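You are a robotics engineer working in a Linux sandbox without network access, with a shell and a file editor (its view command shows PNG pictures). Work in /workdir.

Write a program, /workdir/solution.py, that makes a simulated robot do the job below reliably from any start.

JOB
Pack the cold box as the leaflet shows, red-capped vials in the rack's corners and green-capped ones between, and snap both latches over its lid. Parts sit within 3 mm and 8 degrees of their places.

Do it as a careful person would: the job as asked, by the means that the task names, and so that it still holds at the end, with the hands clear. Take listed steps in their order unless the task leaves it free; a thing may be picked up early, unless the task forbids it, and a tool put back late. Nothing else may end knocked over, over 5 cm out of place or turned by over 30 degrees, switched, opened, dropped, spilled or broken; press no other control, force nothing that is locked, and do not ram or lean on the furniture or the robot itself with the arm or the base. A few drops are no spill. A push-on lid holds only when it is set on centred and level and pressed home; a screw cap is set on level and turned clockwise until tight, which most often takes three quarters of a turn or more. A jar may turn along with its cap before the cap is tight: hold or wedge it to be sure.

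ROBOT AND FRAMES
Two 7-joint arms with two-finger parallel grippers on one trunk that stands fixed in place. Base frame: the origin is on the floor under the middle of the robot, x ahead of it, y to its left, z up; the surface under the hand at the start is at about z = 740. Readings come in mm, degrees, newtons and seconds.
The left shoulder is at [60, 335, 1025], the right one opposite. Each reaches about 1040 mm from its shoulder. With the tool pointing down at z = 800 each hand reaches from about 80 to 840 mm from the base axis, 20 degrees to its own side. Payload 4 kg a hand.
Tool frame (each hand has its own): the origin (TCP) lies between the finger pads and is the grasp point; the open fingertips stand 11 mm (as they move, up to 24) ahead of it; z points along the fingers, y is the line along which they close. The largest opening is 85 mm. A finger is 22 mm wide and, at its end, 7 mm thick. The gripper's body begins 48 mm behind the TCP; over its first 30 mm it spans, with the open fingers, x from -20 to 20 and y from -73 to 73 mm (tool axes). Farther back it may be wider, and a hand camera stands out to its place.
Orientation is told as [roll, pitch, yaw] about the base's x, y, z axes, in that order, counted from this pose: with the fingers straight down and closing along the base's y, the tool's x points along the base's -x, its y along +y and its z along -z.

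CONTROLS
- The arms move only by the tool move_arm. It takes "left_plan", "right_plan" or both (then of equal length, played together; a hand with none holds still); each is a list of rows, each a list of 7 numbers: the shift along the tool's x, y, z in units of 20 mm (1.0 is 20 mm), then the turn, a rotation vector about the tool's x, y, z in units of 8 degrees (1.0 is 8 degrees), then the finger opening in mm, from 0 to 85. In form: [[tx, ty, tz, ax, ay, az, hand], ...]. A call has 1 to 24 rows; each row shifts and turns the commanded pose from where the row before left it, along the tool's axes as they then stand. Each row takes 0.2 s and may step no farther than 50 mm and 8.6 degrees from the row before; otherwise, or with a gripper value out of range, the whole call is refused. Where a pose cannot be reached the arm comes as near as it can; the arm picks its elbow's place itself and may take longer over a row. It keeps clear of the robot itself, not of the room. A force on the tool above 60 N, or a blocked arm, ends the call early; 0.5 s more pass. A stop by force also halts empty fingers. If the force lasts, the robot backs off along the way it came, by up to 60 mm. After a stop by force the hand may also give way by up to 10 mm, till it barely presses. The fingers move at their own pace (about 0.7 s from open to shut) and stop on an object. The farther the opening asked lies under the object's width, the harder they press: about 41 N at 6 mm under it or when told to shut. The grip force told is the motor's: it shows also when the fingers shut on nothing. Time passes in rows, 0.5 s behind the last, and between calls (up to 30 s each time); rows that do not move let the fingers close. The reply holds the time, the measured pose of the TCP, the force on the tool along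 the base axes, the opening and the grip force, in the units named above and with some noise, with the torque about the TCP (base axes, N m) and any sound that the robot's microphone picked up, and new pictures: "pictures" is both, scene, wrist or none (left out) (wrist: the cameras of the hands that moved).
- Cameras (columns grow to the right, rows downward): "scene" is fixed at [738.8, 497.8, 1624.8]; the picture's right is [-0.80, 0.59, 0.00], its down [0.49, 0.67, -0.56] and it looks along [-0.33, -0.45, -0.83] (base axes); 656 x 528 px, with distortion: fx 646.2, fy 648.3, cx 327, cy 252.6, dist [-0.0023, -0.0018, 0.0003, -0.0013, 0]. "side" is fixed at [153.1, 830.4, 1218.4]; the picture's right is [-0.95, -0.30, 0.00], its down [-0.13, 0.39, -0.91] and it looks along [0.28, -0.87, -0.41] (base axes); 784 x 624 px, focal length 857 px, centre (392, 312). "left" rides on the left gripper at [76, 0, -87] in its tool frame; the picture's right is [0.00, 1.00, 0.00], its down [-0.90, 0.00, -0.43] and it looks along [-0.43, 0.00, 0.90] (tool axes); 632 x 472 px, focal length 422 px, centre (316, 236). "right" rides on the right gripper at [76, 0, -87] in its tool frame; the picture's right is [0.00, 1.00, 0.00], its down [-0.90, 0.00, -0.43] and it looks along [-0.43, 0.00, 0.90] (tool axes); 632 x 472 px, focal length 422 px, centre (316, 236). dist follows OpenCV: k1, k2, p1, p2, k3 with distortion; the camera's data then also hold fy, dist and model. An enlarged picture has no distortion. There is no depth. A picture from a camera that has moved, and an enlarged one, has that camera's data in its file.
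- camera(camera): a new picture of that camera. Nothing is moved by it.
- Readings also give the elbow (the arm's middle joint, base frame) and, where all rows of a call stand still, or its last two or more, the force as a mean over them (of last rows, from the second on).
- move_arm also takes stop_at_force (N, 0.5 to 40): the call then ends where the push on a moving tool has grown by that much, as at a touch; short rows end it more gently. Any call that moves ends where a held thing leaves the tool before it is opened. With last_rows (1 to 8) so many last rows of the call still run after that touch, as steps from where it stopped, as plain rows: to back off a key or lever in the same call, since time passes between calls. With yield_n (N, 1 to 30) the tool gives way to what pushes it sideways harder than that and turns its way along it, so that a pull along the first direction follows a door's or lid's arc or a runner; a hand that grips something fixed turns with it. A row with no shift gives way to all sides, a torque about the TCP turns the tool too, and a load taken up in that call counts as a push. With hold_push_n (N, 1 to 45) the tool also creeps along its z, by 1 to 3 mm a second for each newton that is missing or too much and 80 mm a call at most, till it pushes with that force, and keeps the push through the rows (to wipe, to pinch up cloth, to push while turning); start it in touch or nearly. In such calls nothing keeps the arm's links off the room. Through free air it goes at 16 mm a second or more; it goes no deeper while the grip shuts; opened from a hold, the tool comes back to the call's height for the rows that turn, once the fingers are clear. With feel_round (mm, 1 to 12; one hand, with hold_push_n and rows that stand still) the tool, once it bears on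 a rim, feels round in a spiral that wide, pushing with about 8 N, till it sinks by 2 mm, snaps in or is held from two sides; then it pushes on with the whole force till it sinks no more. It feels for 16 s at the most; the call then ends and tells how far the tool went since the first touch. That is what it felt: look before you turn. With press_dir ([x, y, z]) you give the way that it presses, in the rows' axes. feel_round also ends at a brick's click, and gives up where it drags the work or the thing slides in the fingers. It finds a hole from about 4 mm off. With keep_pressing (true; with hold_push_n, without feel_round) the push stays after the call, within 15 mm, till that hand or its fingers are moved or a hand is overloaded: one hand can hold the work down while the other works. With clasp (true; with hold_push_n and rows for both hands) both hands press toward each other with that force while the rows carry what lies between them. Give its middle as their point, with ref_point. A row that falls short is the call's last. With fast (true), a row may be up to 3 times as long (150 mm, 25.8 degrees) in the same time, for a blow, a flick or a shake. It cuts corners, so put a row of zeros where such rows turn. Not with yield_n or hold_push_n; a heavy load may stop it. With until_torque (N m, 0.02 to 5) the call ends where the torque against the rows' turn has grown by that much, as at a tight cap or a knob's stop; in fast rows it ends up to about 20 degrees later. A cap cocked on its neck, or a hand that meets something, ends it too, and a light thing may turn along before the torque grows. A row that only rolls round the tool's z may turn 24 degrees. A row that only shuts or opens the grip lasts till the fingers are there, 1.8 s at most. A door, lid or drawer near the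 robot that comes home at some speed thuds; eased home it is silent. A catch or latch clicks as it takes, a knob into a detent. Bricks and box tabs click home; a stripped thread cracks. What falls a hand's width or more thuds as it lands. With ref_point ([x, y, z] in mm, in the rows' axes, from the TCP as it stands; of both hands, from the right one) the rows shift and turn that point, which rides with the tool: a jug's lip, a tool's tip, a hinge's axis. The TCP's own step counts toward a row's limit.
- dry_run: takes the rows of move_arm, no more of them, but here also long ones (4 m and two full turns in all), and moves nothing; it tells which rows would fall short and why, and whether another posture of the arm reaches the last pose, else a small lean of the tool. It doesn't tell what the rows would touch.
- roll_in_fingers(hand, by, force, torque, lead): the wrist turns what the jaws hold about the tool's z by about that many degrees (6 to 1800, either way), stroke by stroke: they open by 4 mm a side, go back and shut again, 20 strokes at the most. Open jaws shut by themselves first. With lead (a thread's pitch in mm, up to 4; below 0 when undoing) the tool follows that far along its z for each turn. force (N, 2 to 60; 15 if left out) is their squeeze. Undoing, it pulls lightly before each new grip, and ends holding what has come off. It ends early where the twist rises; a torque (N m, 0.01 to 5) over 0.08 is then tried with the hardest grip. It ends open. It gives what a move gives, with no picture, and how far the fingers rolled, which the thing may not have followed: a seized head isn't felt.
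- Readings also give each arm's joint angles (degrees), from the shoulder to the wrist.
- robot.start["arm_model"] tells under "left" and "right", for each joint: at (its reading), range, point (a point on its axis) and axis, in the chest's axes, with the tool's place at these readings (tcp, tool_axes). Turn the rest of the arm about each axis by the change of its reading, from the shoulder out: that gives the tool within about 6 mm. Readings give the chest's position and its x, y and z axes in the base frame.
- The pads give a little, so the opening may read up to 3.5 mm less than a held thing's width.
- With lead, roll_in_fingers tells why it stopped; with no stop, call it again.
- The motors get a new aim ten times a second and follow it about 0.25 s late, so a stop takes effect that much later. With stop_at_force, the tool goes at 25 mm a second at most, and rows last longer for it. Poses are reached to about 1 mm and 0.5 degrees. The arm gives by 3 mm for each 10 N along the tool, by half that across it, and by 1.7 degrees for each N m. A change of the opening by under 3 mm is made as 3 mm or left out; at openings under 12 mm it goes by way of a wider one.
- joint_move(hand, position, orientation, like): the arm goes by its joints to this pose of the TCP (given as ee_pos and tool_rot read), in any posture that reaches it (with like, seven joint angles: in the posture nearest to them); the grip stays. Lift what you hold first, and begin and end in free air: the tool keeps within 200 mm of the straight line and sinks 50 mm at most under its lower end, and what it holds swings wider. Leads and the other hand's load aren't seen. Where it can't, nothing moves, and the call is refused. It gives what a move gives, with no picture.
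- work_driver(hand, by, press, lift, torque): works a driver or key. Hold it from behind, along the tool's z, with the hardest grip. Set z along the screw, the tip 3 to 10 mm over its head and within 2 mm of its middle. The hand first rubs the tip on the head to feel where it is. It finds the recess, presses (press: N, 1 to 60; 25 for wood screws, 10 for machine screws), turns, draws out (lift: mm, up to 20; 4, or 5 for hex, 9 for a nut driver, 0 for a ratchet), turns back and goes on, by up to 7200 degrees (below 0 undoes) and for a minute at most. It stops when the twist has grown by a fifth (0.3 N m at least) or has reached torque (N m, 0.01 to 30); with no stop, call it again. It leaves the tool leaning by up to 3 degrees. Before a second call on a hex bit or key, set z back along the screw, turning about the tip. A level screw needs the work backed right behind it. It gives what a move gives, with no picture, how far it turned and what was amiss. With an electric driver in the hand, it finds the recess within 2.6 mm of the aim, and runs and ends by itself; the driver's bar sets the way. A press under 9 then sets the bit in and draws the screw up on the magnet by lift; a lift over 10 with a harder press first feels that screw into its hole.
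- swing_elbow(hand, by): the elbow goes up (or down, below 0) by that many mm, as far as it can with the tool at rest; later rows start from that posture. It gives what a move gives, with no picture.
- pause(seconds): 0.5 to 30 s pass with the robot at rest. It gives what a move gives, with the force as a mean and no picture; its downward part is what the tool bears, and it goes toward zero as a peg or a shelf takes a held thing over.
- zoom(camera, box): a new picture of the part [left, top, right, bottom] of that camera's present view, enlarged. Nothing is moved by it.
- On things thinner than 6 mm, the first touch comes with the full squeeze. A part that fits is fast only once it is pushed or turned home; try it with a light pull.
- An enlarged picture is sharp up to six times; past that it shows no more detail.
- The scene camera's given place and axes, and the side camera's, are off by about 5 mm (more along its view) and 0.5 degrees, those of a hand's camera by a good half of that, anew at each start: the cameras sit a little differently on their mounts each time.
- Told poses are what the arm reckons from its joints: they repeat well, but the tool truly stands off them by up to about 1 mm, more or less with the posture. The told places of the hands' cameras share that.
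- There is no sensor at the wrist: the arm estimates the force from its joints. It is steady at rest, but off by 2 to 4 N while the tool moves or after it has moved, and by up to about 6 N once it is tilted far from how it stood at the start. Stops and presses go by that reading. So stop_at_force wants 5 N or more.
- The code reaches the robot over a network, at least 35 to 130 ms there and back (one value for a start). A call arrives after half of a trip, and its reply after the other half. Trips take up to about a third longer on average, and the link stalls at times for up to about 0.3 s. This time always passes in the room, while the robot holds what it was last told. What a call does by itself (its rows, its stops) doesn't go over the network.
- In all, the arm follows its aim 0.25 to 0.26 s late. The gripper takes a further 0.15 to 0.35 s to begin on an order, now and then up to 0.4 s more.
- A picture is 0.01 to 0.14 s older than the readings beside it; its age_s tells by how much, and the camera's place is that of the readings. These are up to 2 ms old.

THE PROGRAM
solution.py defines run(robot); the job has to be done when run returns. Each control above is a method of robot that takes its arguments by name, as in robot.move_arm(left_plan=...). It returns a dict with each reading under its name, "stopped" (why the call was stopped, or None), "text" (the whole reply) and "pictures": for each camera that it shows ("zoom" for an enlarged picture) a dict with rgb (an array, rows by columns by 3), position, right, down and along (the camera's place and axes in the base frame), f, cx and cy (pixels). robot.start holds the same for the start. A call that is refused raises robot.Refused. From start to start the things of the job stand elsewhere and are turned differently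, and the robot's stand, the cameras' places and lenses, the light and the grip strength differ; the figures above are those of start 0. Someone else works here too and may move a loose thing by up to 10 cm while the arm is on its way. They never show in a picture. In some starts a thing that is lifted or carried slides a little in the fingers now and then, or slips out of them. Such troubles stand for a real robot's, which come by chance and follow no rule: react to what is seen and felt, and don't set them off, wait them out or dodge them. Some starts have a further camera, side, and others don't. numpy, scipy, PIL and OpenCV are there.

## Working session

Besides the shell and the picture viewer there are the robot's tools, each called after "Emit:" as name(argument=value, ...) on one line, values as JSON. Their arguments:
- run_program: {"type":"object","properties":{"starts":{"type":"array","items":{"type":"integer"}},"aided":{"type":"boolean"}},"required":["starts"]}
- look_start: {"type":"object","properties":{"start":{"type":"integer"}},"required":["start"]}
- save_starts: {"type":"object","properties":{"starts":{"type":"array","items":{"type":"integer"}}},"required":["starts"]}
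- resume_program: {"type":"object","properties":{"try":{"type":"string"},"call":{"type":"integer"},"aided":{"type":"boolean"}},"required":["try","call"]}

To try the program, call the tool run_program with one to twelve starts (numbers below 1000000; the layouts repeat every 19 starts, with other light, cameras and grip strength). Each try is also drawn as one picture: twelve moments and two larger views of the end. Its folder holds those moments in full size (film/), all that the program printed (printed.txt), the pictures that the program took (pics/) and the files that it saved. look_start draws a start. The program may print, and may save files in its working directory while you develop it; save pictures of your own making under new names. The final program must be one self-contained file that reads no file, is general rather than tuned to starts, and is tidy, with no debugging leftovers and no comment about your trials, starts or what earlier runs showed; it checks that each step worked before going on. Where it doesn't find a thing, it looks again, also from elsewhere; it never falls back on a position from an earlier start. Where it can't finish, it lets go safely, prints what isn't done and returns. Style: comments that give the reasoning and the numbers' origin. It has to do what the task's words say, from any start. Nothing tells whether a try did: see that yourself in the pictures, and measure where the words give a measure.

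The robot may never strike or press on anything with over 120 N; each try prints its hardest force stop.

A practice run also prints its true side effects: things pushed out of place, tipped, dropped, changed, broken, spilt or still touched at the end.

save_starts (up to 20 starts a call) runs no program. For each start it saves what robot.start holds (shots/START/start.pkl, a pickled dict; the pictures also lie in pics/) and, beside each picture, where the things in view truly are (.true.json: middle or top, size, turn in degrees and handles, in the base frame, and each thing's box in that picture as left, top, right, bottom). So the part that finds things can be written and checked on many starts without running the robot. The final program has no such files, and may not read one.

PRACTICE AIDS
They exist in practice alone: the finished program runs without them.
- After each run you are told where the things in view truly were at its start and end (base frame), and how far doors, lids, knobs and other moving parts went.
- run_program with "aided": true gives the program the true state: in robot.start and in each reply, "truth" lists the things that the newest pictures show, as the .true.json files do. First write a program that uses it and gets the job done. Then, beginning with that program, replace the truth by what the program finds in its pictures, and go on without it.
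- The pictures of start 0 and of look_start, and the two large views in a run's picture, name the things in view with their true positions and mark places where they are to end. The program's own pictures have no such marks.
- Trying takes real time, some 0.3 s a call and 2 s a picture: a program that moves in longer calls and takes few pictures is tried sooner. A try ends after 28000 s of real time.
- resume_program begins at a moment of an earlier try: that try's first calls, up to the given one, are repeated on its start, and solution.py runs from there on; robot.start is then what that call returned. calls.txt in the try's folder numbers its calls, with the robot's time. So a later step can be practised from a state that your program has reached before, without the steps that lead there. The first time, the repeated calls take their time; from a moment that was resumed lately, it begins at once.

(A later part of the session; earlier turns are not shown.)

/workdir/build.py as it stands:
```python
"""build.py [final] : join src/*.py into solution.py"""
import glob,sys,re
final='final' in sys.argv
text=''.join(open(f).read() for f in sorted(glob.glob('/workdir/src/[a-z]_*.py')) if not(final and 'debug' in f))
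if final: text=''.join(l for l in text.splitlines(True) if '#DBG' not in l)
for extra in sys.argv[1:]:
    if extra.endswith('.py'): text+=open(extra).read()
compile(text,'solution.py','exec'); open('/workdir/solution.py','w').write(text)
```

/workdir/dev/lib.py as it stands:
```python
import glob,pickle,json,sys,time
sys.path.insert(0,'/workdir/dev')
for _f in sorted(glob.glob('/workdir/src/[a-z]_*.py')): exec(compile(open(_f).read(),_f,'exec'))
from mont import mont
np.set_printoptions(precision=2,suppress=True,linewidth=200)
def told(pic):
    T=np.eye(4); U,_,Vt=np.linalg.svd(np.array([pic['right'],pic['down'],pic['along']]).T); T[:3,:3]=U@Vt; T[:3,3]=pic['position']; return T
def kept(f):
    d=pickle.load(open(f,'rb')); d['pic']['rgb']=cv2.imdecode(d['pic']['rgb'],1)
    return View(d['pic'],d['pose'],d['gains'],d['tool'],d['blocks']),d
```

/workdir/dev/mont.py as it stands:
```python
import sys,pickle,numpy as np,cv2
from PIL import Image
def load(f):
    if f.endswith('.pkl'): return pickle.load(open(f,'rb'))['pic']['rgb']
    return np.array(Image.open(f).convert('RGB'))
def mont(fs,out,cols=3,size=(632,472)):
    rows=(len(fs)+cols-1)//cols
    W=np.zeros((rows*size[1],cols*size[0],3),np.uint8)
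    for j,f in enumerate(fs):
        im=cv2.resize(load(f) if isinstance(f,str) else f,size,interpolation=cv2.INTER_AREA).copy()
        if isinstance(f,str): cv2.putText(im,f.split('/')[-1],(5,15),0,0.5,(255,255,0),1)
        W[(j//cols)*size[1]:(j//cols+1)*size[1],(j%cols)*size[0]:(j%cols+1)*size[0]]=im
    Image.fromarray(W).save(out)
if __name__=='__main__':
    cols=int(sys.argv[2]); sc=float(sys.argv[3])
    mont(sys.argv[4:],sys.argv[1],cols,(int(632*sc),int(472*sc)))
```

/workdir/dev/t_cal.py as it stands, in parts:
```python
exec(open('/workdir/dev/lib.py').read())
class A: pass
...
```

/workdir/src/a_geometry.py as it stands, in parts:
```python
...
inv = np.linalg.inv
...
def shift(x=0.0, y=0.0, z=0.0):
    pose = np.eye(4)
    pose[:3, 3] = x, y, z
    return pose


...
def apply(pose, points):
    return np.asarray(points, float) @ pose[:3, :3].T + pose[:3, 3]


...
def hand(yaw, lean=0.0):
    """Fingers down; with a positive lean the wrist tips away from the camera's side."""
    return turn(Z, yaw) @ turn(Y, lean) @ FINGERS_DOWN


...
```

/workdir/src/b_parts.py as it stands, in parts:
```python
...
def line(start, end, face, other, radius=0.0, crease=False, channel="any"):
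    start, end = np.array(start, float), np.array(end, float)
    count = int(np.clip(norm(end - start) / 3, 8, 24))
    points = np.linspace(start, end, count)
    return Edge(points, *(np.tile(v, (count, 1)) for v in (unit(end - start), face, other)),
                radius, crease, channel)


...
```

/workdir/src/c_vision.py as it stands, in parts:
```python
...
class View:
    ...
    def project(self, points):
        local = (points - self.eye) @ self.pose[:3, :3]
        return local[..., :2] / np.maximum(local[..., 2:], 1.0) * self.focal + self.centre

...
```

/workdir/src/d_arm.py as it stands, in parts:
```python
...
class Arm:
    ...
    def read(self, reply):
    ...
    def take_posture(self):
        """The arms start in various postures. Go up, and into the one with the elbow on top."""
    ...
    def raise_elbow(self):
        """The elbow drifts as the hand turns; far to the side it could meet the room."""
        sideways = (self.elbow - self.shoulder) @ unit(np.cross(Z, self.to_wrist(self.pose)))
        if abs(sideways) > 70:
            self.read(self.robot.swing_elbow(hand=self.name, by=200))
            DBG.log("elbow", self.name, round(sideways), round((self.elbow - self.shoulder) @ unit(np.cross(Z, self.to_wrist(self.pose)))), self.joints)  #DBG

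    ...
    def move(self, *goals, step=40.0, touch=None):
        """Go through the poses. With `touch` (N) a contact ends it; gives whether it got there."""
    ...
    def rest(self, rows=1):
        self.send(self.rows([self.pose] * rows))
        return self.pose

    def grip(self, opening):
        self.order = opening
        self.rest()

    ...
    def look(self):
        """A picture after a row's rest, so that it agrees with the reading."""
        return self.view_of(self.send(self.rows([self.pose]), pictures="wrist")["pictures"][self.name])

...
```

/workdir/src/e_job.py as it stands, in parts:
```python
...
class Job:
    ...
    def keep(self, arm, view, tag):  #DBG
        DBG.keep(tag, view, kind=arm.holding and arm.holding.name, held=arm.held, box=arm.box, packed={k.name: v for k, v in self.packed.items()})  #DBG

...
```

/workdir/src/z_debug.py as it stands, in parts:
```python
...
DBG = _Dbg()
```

View /workdir/pics/m.png

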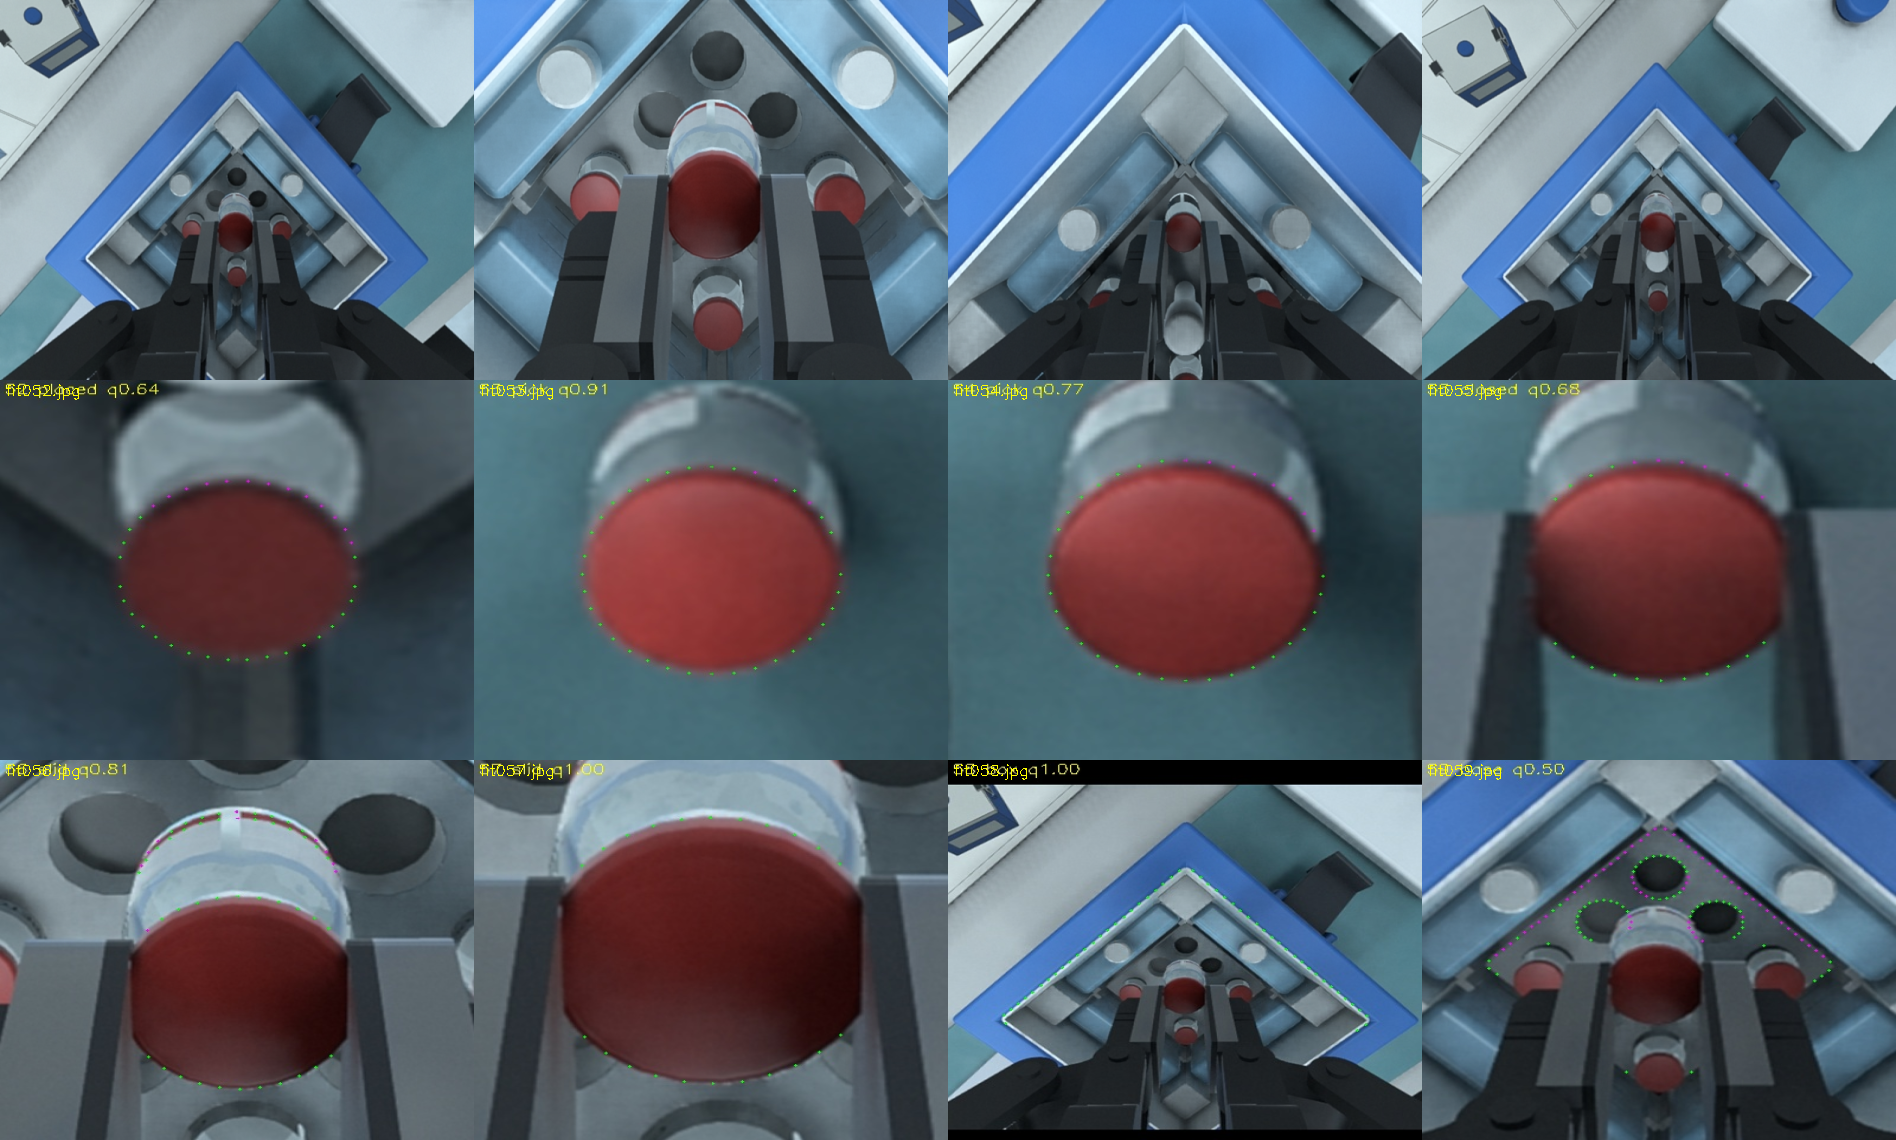

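```bash
cd /workdir && cat > dev/x_prof.py <<'E'

def run(robot):
    job = Job(robot); L, R = job.left, job.right
    for a in (R, L): a.take_posture()
    L.move(shift(470, 130, 1060) @ hand(90))
    R.move(shift(470, -150, 1090) @ hand(-90, 40)); R.raise_elbow()
    R.move(shift(470, -130, 1060) @ hand(-90, 72)); 
    for yaw, ops in ((90, (15, 24, 46)), (180, (24,))):
        L.move(shift(470, 130, 1030) @ hand(yaw))
        for o in ops:
            L.grip(o); L.rest(3)
            DBG.keep("prof", R.look(), other=L.pose, opening=L.opening)
E
python3 build.py dev/x_prof.py
```

```text
(no output)
```

Emit:
run_program(starts=[7])

```text
start 7: the program ran to its end; ended at 33 s after 21 calls; force stops 0; side effects: none; picture: runs/017_start7/film.png
truly, at the start (base frame, mm): blue cold box middle [482.0, -120.0, 805.0], turned -90.0 degrees; coolant pack middle [345.0, 220.0, 782.0], turned 0.0 degrees; coolant pack middle [345.0, 167.0, 782.0], turned 0.0 degrees; coolant pack middle [345.0, 114.0, 782.0], turned 0.0 degrees; coolant pack middle [345.0, 61.0, 782.0], turned 0.0 degrees; white vial rack middle [324.0, -120.0, 780.0], turned -90.0 degrees; red-capped vial middle [364.0, -215.0, 767.0], turned -33.0 degrees; green-capped vial middle [374.0, -34.0, 767.0], turned -53.0 degrees; red-capped vial middle [355.0, -250.0, 767.0], turned -100.0 degrees; green-capped vial middle [355.0, 10.0, 767.0], turned -100.0 degrees; green-capped vial middle [310.0, -35.0, 767.0], turned -60.0 degrees; red-capped vial middle [319.0, -199.0, 767.0], turned -6.0 degrees; green-capped vial middle [310.0, 10.0, 767.0], turned -20.0 degrees; red-capped vial middle [310.0, -250.0, 767.0], turned -20.0 degrees; grey inner cover middle [481.0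, 73.0, 754.0], turned -70.0 degrees; yellow temperature logger middle [299.0, -411.0, 756.0], turned -110.0 degrees
truly, at the end (base frame, mm): blue cold box middle [482.0, -120.0, 805.0], turned -90.0 degrees; coolant pack middle [345.0, 220.0, 782.0], turned 0.0 degrees; coolant pack middle [345.0, 167.0, 782.0], turned 0.0 degrees; coolant pack middle [345.0, 114.0, 782.0], turned 0.0 degrees; coolant pack middle [345.0, 61.0, 782.0], turned 0.0 degrees; white vial rack middle [324.0, -120.0, 780.0], turned -90.0 degrees; red-capped vial middle [364.0, -215.0, 767.0], turned -33.0 degrees; green-capped vial middle [374.0, -34.0, 767.0], turned -53.0 degrees; red-capped vial middle [355.0, -250.0, 767.0], turned -100.0 degrees; green-capped vial middle [355.0, 10.0, 767.0], turned -100.0 degrees; green-capped vial middle [310.0, -35.0, 767.0], turned -60.0 degrees; red-capped vial middle [319.0, -199.0, 767.0], turned -6.0 degrees; green-capped vial middle [310.0, 10.0, 767.0], turned -20.0 degrees; red-capped vial middle [310.0, -250.0, 767.0], turned -20.0 degrees; grey inner cover middle [481.0, 73.0, 754.0], turned -70.0 degrees; yellow temperature logger middle [299.0, -411.0, 756.0], turned -110.0 degrees
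```

```bash
cd /workdir && cat > dev/t_prof.py <<'E'
exec(open('/workdir/dev/lib.py').read())
ims=[]
for i,f in enumerate(sorted(glob.glob('runs/017_start7/v*prof.pkl'))):
    if i==0: continue
    v,d=kept(f); T=d['other']; S=4
    us,ws=np.meshgrid(np.arange(-105,105,1/S),np.arange(-140,35,1/S))
    P=np.stack([0*us,us,ws] if i<3 else [us,0*us,ws],-1)
    px=v.project(apply(T,P)).astype(np.float32)
    im=cv2.remap(v.picture['rgb'],px[...,0],px[...,1],cv2.INTER_CUBIC); im=(255*(im/255.)**.55).astype(np.uint8)
    for u in range(-100,101,10): cv2.line(im,((u+105)*S,0),((u+105)*S,700),(255,255,0) if u%50 else (255,0,0),1) if abs(u)>=20 or u==0 else 0
    for w in range(-140,31,10): cv2.line(im,(0,(w+140)*S),(840,(w+140)*S),(0,255,255) if w%50 else (255,0,0),1); cv2.putText(im,str(w),(0,(w+140)*S),0,.4,(255,0,255),1)
    cv2.putText(im,str(d['opening']),(50,20),0,.8,(255,0,255),2)
    ims.append(im)
mont(ims,'pics/m.png',2,(840,700)); print(apply(inv(T),v.eye))
E
python3 dev/t_prof.py
```

```text
[   0.72  319.55 -128.2 ]
```

View /workdir/pics/m.png

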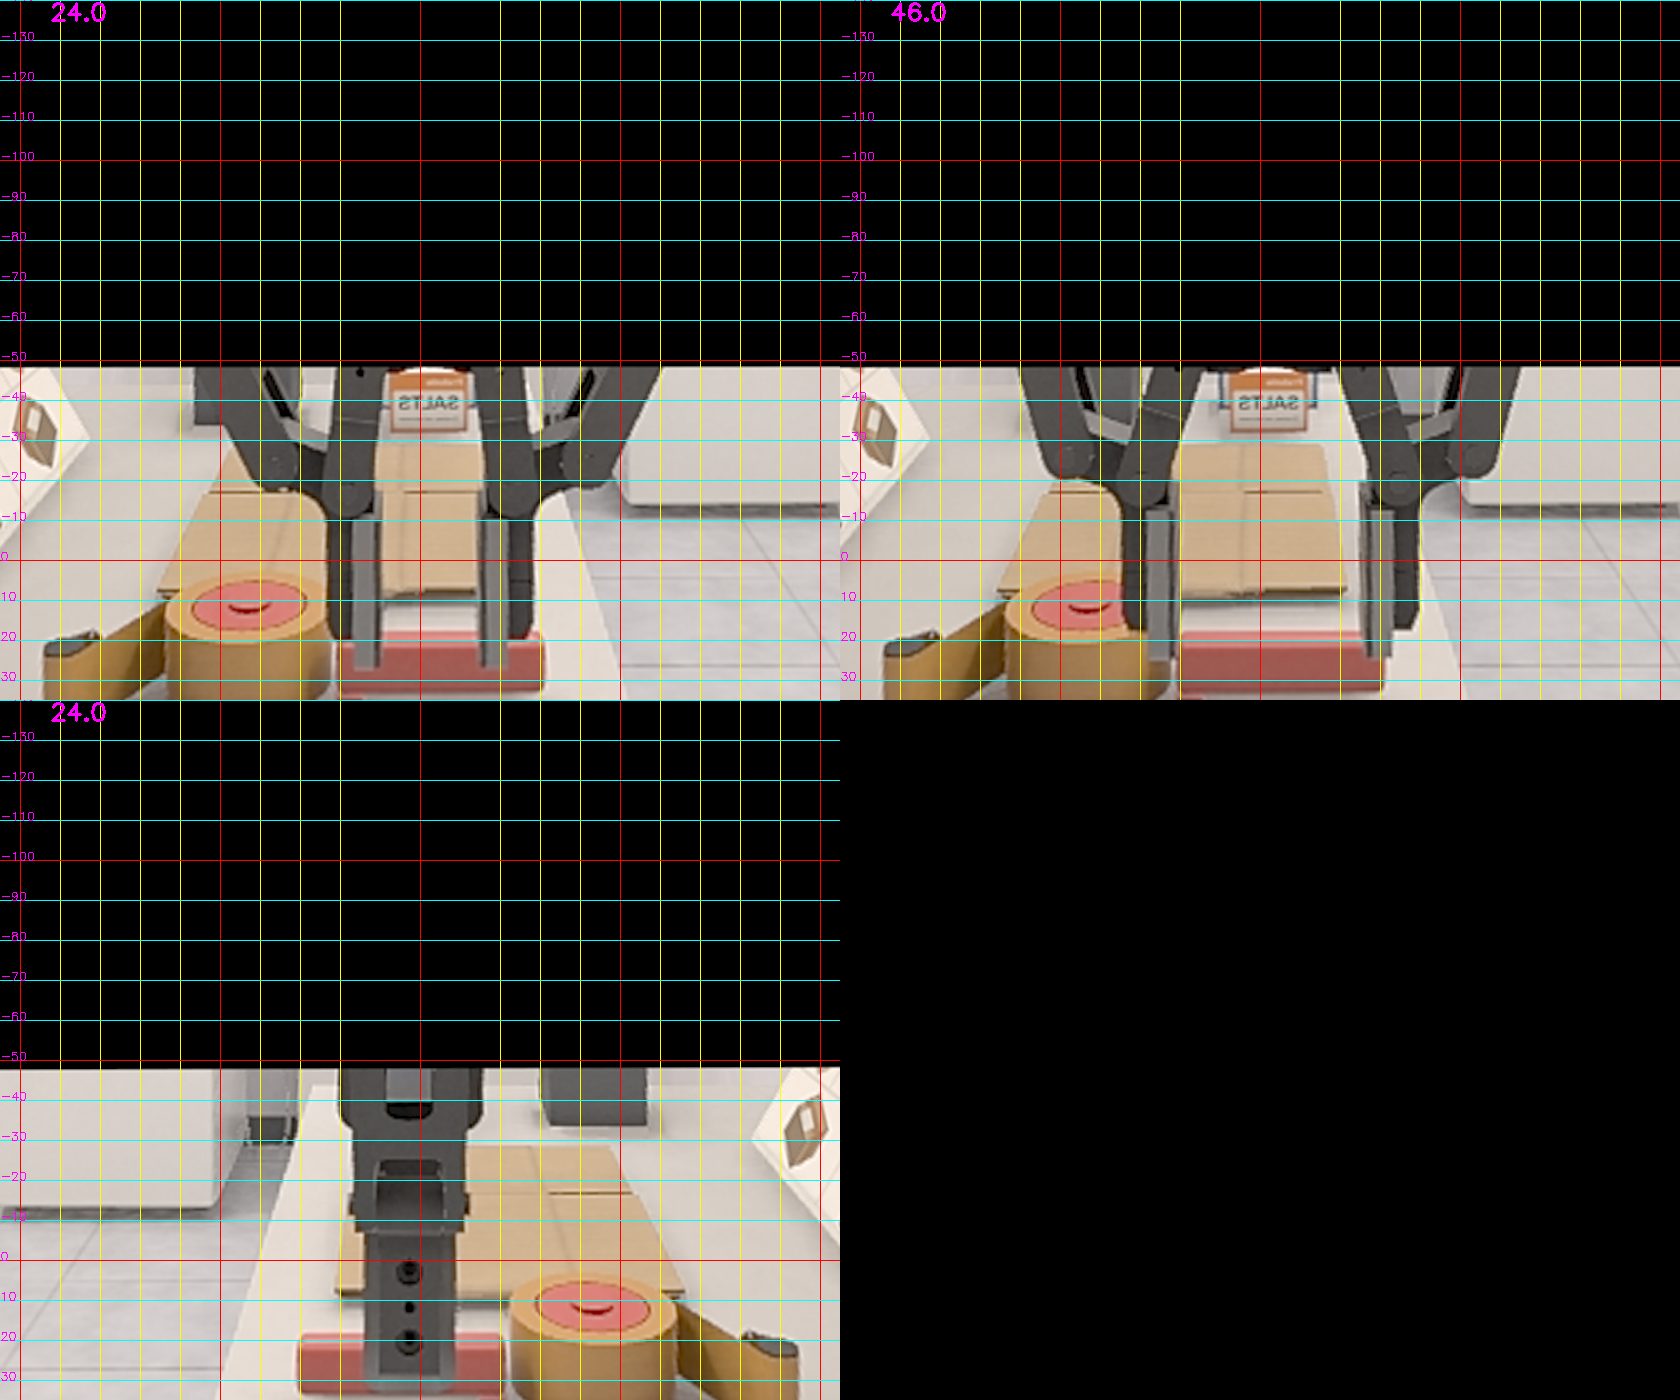

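```bash
cd /workdir && wc -l src/*.py && cat build.py && cat src/a_geometry.py src/b_parts.py
```

```text
  135 src/a_geometry.py
  157 src/b_parts.py
  239 src/c_vision.py
  166 src/d_arm.py
  453 src/e_job.py
   28 src/z_debug.py
 1178 total
"""build.py [final] : join src/*.py into solution.py"""
import glob,sys,re
final='final' in sys.argv
text=''.join(open(f).read() for f in sorted(glob.glob('/workdir/src/[a-z]_*.py')) if not(final and 'debug' in f))
if final: text=''.join(l for l in text.splitlines(True) if '#DBG' not in l)
for extra in sys.argv[1:]:
    if extra.endswith('.py'): text+=open(extra).read()
compile(text,'solution.py','exec'); open('/workdir/solution.py','w').write(text)
"""Pack the cold box in the leaflet's order, then snap both latches over its lid.

Order: four coolant packs along the walls, the rack, red-capped vials in its corners,
green-capped ones between, the inner cover, the logger in the cover's ring, the lid.

The gaps are 0.5 to 1.3 mm a side, less than the hand cameras' mounting error. So each
arm first calibrates its camera on the box's rim, and then works from its own pictures:
a part's known outline is fitted to the edges seen, on the table, in the fingers and in
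the box. Lengths are in mm and angles in degrees; poses are 4 x 4 matrices. The parts'
sizes were measured from calibrated pictures, the gripper's from its data and its profile.
"""
import math
from collections import namedtuple

import cv2
import numpy as np
from scipy.ndimage import map_coordinates
from scipy.optimize import least_squares
from scipy.spatial.transform import Rotation


class Trouble(Exception):
    """A step did not work; the text says why."""


# ---------------------------------------------------------------- poses

X, Y, Z = np.eye(3)
FINGERS_DOWN = np.diag([-1.0, 1.0, -1.0, 1.0])
inv = np.linalg.inv
norm = np.linalg.norm


def shift(x=0.0, y=0.0, z=0.0):
    pose = np.eye(4)
    pose[:3, 3] = x, y, z
    return pose


def turn(axis, angle=1.0):
    pose = np.eye(4)
    pose[:3, :3] = Rotation.from_rotvec(np.multiply(axis, angle), degrees=True).as_matrix()
    return pose


def twist(six):
    """The pose for a shift (first three numbers) and a rotation vector (last three)."""
    return shift(*six[:3]) @ turn(six[3:])


def untwist(pose):
    return np.r_[pose[:3, 3], Rotation.from_matrix(pose[:3, :3]).as_rotvec(degrees=True)]


def apply(pose, points):
    return np.asarray(points, float) @ pose[:3, :3].T + pose[:3, 3]


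def unit(vectors):
    return vectors / np.maximum(norm(vectors, axis=-1, keepdims=True), 1e-9)


def wrap(angle, period=360.0):
    return (angle + period / 2) % period - period / 2


def yaw_of(pose):
    """Heading by the y axis, which stays level when a hand leans."""
    return math.degrees(math.atan2(-pose[0, 1], pose[1, 1]))


def tilt_of(pose):
    return math.degrees(math.acos(np.clip(pose[2, 2], -1, 1)))


def apart(a, b):
    """The level distance between two poses."""
    return norm(a[:2, 3] - b[:2, 3])


def hand(yaw, lean=0.0):
    """Fingers down; with a positive lean the wrist tips away from the camera's side."""
    return turn(Z, yaw) @ turn(Y, lean) @ FINGERS_DOWN


# A block is (pose, low corner, high corner).

def block(pose, x, y, z):
    return (pose, *np.array([sorted(x), sorted(y), sorted(z)], float).T)


def hidden(eye, points, blocks):
    """Which points lie behind or in one of the blocks, seen from the eye."""
    out = np.zeros(points.shape[:-1], bool)
    for pose, low, high in blocks:
        start = apply(inv(pose), eye)
        way = (points - eye) @ pose[:3, :3] + 1e-9
        a, b = (low - start) / way, (high - start) / way
        enter, leave = np.minimum(a, b).max(-1), np.maximum(a, b).min(-1)
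        out |= (enter < leave) & (enter < 1) & (leave > 0)
    return out


# ---------------------------------------------------------------- the gripper's shape

def fingertip(opening):
    """How far the tips stand ahead of the TCP: 11 mm when open, on links of 57.5 mm."""
    return math.sqrt(57.5 ** 2 - (opening / 2 - 5.7) ** 2) - 33


def finger_blocks(tool, opening, margin=0.0):
    """Pad, its backing and the knuckle of both fingers."""
    half, tip = opening / 2, fingertip(opening)
    return [block(tool, (-wide - margin, wide + margin),
                  (side * (half - margin), side * (half + thick + margin)),
                  (tip - upper, tip - lower + margin))
            for side in (-1, 1)
            for wide, thick, lower, upper in ((11, 7.5, 0, 38), (8, 14, 6, 38), (14.5, 32, 38, 60))]


def gripper_points(opening):
    """Points on the underside of everything that rides on the wrist, in the tool frame."""
    tool, spread = np.eye(4), 62 + opening / 7.5
    blocks = finger_blocks(tool, opening) + [
        block(tool, (-20, 20), (8 - spread, spread - 8), (-80, -35)),    # links, lower half
        block(tool, (-20, 20), (-spread, spread), (-80, -50)),           # links, upper half
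        block(tool, (-58, 95), (-18, 18), (-125, -78)),                  # camera, its counterpart
        block(tool, (-45, 45), (-45, 45), (-200, -95)),                  # body
        block(tool, (0, 95), (-48, 48), (-200, -125))]                   # the wrist's sensor head
    points = []
    for _, low, high in blocks:
        xs, ys = (np.linspace(low[k], high[k], 2 + int((high[k] - low[k]) / 9)) for k in (0, 1))
        points += [(x, y, z) for x in xs for y in ys for z in (high[2], (low[2] + high[2]) / 2)]
    return np.array(points)


# ---------------------------------------------------------------- the parts

# Samples along an edge between two faces. A rounded edge has its points on the rounding's
# axis. With `crease` it is seen whenever the first face is, otherwise only as a silhouette.
# `channel` names the picture that falls off outward across it ("any": any change of colour).
Edge = namedtuple("Edge", "points along face other radius crease channel")


def line(start, end, face, other, radius=0.0, crease=False, channel="any"):
    start, end = np.array(start, float), np.array(end, float)
    count = int(np.clip(norm(end - start) / 3, 8, 24))
    points = np.linspace(start, end, count)
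    return Edge(points, *(np.tile(v, (count, 1)) for v in (unit(end - start), face, other)),
                radius, crease, channel)


def circle(size, z, face=Z, radius=0.0, crease=False, channel="any", centre=(0, 0), count=36):
    angles = np.arange(count) * 2 * math.pi / count
    out = np.c_[np.cos(angles), np.sin(angles), np.zeros(count)]
    points = out * (size - radius) + (*centre, z) - face * radius
    return Edge(points, np.cross(Z, out), np.tile(face, (count, 1)), out, radius, crease, channel)


def stripe(size, low, high, channel):
    """Both edges of a coloured band round an upright cylinder."""
    rings = ((circle(size, low), -Z), (circle(size, high), Z))
    return [Edge(ring.points, ring.along, ring.other, ring.face * side, 0.0, True, channel) for ring, side in rings]


def rectangle(half_x, half_y, z, face=Z, radius=0.0, crease=False, channel="any"):
    inner = np.array([half_x - radius, half_y - radius, 0])
    middle = Z * z - face * radius
    return [line(middle + (out - 0.94 * np.cross(Z, out)) * inner,
                 middle + (out + 0.94 * np.cross(Z, out)) * inner, face, out, radius, crease, channel)
            for out in (X, Y, -X, -Y)]


def uprights(half_x, half_y, low, high, radius, channel="any"):
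    """The four upright edges of a block; with the radius at its full size, a cylinder's wall."""
    feet = [(sx * X * (half_x - radius) + sy * Y * (half_y - radius), sx * X, sy * Y)
            for sx in (-1, 1) for sy in (-1, 1)]
    return [line(foot + Z * low, foot + Z * high, a, b, radius, False, channel) for foot, a, b in feet]


class Kind:
    """A kind of part. Its frame has the origin in the middle of its underside, z up.

    solids:  upright prisms (half x, half y, corner radius, top) that together enclose it;
             the last one is what the fingers hold
    period:  the turn after which it looks the same (0: round)
    edges:   its outline; `stem_hides` if the last solid can stand in front of it
    pattern: (channel, height, on, off): seen from above at that height, the channel is high
             where on(x, y) holds and low where off(x, y) does
    tips:    how high above its underside the fingertips come when they hold it
    """

    def __init__(self, name, solids, period, edges, pattern, tips=0.0, stem_hides=False, count=1):
        self.name, self.solids, self.period, self.edges = name, solids, period, edges
        self.pattern, self.tips, self.stem_hides, self.count = pattern, tips, stem_hides, count
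        self.height = max(solid[3] for solid in solids)
        self.width = 2 * solids[-1][0]
        self.size = max(math.hypot(hx - r, hy - r) + r for hx, hy, r, _ in solids)

    def blocks(self, pose, margin=1.0):
        return [block(pose, (-hx - margin, hx + margin), (-hy - margin, hy + margin), (0, top + margin))
                for hx, hy, _, top in self.solids]

    def distance(self, pose, points):
        """How far the points stay clear of the part, on their way straight down to where they are."""
        local = apply(inv(pose), points)
        gaps = []
        for hx, hy, r, top in self.solids:
            beyond = np.abs(local[:, :2]) - (hx - r, hy - r)
            level = norm(np.maximum(beyond, 0), axis=1) + np.minimum(beyond.max(1), 0) - r
            gaps.append(np.maximum(level, local[:, 2] - top))
        return np.min(gaps)


def band(inner, outer):
    return lambda x, y: (np.hypot(x, y) >= inner) & (np.hypot(x, y) <= outer)


def frame(inner, outer, longer=0.0):
    def inside(x, y):
        reach = np.maximum(abs(x), abs(y) - longer)
        return (reach >= inner) & (reach <= outer)
    return inside


# The box, in its own frame (x away from the robot, latches at +y and -y).
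RIM = 115.0          # top of the blue shell
LINER = 113.2        # top of the white liner
FLOOR = 16.0
GUIDES = 57.0        # top of the ribs that part the packs' slots from the rack's place
POSTS = 87.0         # top of the corner posts, which carry the inner cover
SLOT = 53.5          # from the middle to a pack's slot, between rib (43) and wall (64)
# The rack, and the cover's ring.
RACK_TOP = 19.0
HOLE_FLOOR = 4.0
PITCH = 25.0
HOLES = [(i * PITCH, j * PITCH) for i in (-1, 0, 1) for j in (-1, 0, 1) if i or j]
PLATE = 4.0
RING_TOP = 12.5
PLUG = 5.0           # the lid's underside reaches this far into the box
# A latch, as (outward, up) from the middle of the box's underside. Open, it hangs 125 degrees
# from upright, and the thumb lip on its back is its lowest point, 46 degrees below the hinge.
HINGE = np.array([87.0, 88.5])
LIP = 48.5           # from the hinge to that lip


def from_holes(x, y):
    return np.min([np.hypot(x - a, y - b) for a, b in HOLES], axis=0)


def vial(colour):
    return Kind(colour + "-capped vial", [(8, 8, 8, 30), (7.5, 7.5, 7.5, 38)], 0,
                [circle(7.5, 38, Z, 0.7, channel=colour), circle(7.5, 35.1, -Z, channel=colour)],
                (colour + " mask", 37, band(0, 6), band(10.5, 14)), tips=30, count=4)


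BOX = Kind("cold box", [(17, 140, 0, 80), (22, 110, 0, 94), (83, 83, 0, RIM)], 90,
           rectangle(65.55, 65.55, LINER, crease=True, channel="bright"),
           ("blue mask", LINER, frame(68, 80), frame(48, 62)))
PACK = Kind("coolant pack", [(9.5, 41, 0, 56.2), (7.4, 7.4, 7.4, 68)], 180,
            rectangle(9.5, 41, 56.2, Z, 4.2) + uprights(9.5, 41, 8, 51, 4.2) + rectangle(9.5, 41, 0, -Z, 4.2)
            + [circle(7.4, 68, Z, 1, count=24)],
            ("pale", 55, frame(0, 7, 31.5), frame(12, 17, 31.5)), tips=58.5, stem_hides=True, count=4)
PACK_BODY = np.array([(0, y, z) for y in (-34, -26, -18, 18, 26, 34) for z in (15, 35, 54)], float)
RACK = Kind("vial rack", [(39.5, 39.5, 0, RACK_TOP), (7.8, 7.8, 7.8, 64)], 90,
            [circle(8.55, RACK_TOP, crease=True, channel="dark", centre=hole, count=24) for hole in HOLES]
            + rectangle(39.6, 39.6, RACK_TOP, crease=True, channel="bright"),
            ("white", RACK_TOP, lambda x, y: frame(9, 37)(x, y) & (from_holes(x, y) > 10.5),
             lambda x, y: from_holes(x, y) < 7), tips=51, stem_hides=True)
RED, GREEN = vial("red"), vial("green")
# The label's band tells a vial's tilt, but shows well only in an enlarged picture.
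CLOSE_UP = {kind: kind.edges + stripe(8.05, 4, 7, kind.edges[0].channel) for kind in (RED, GREEN)}
COVER = Kind("inner cover", [(63, 63, 0, PLATE), (27, 27, 27, RING_TOP)], 90,
             [circle(23.6, RING_TOP, crease=True, channel="dark", count=48),
              circle(27, RING_TOP, crease=True, channel="bright", count=48)]
             + rectangle(62.9, 62.9, PLATE, crease=True),
             ("white", RING_TOP, band(24.2, 26.4), lambda x, y: band(20, 22.6)(x, y) | band(28, 30)(x, y)),
             tips=5.5)
LOGGER = Kind("temperature logger", [(23, 23, 23, 16)], 0,
              [circle(23, 16, Z, 1.5, channel="yellow", count=72),
               circle(23, 0, -Z, 1.0, channel="yellow", count=72)],
              ("yellow mask", 12, band(16, 20), band(29, 34)), tips=10)
LID = Kind("lid", [(83, 83, 0, 23), (19, 19, 19, 45)], 90,
           [circle(19, 45, Z, 2, channel="blue", count=48)] + rectangle(83, 83, 23, Z, 3)
           + rectangle(83, 83, PLUG, -Z, 3),
           ("blue mask", 41, band(0, 15), band(27, 45)), tips=30)
PARTS = (PACK, RACK, RED, GREEN, COVER, LOGGER, LID)
# The leaflet's stand, in the box's frame: it begins about 120 mm behind the middle and leans back.
LEAFLET = Kind("leaflet", [(200, 260, 0, 30), (165, 260, 0, 80), (130, 260, 0, 130), (95, 260, 0, 250)],
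               0, [], None)
LEAFLET_AT = shift(330)
```

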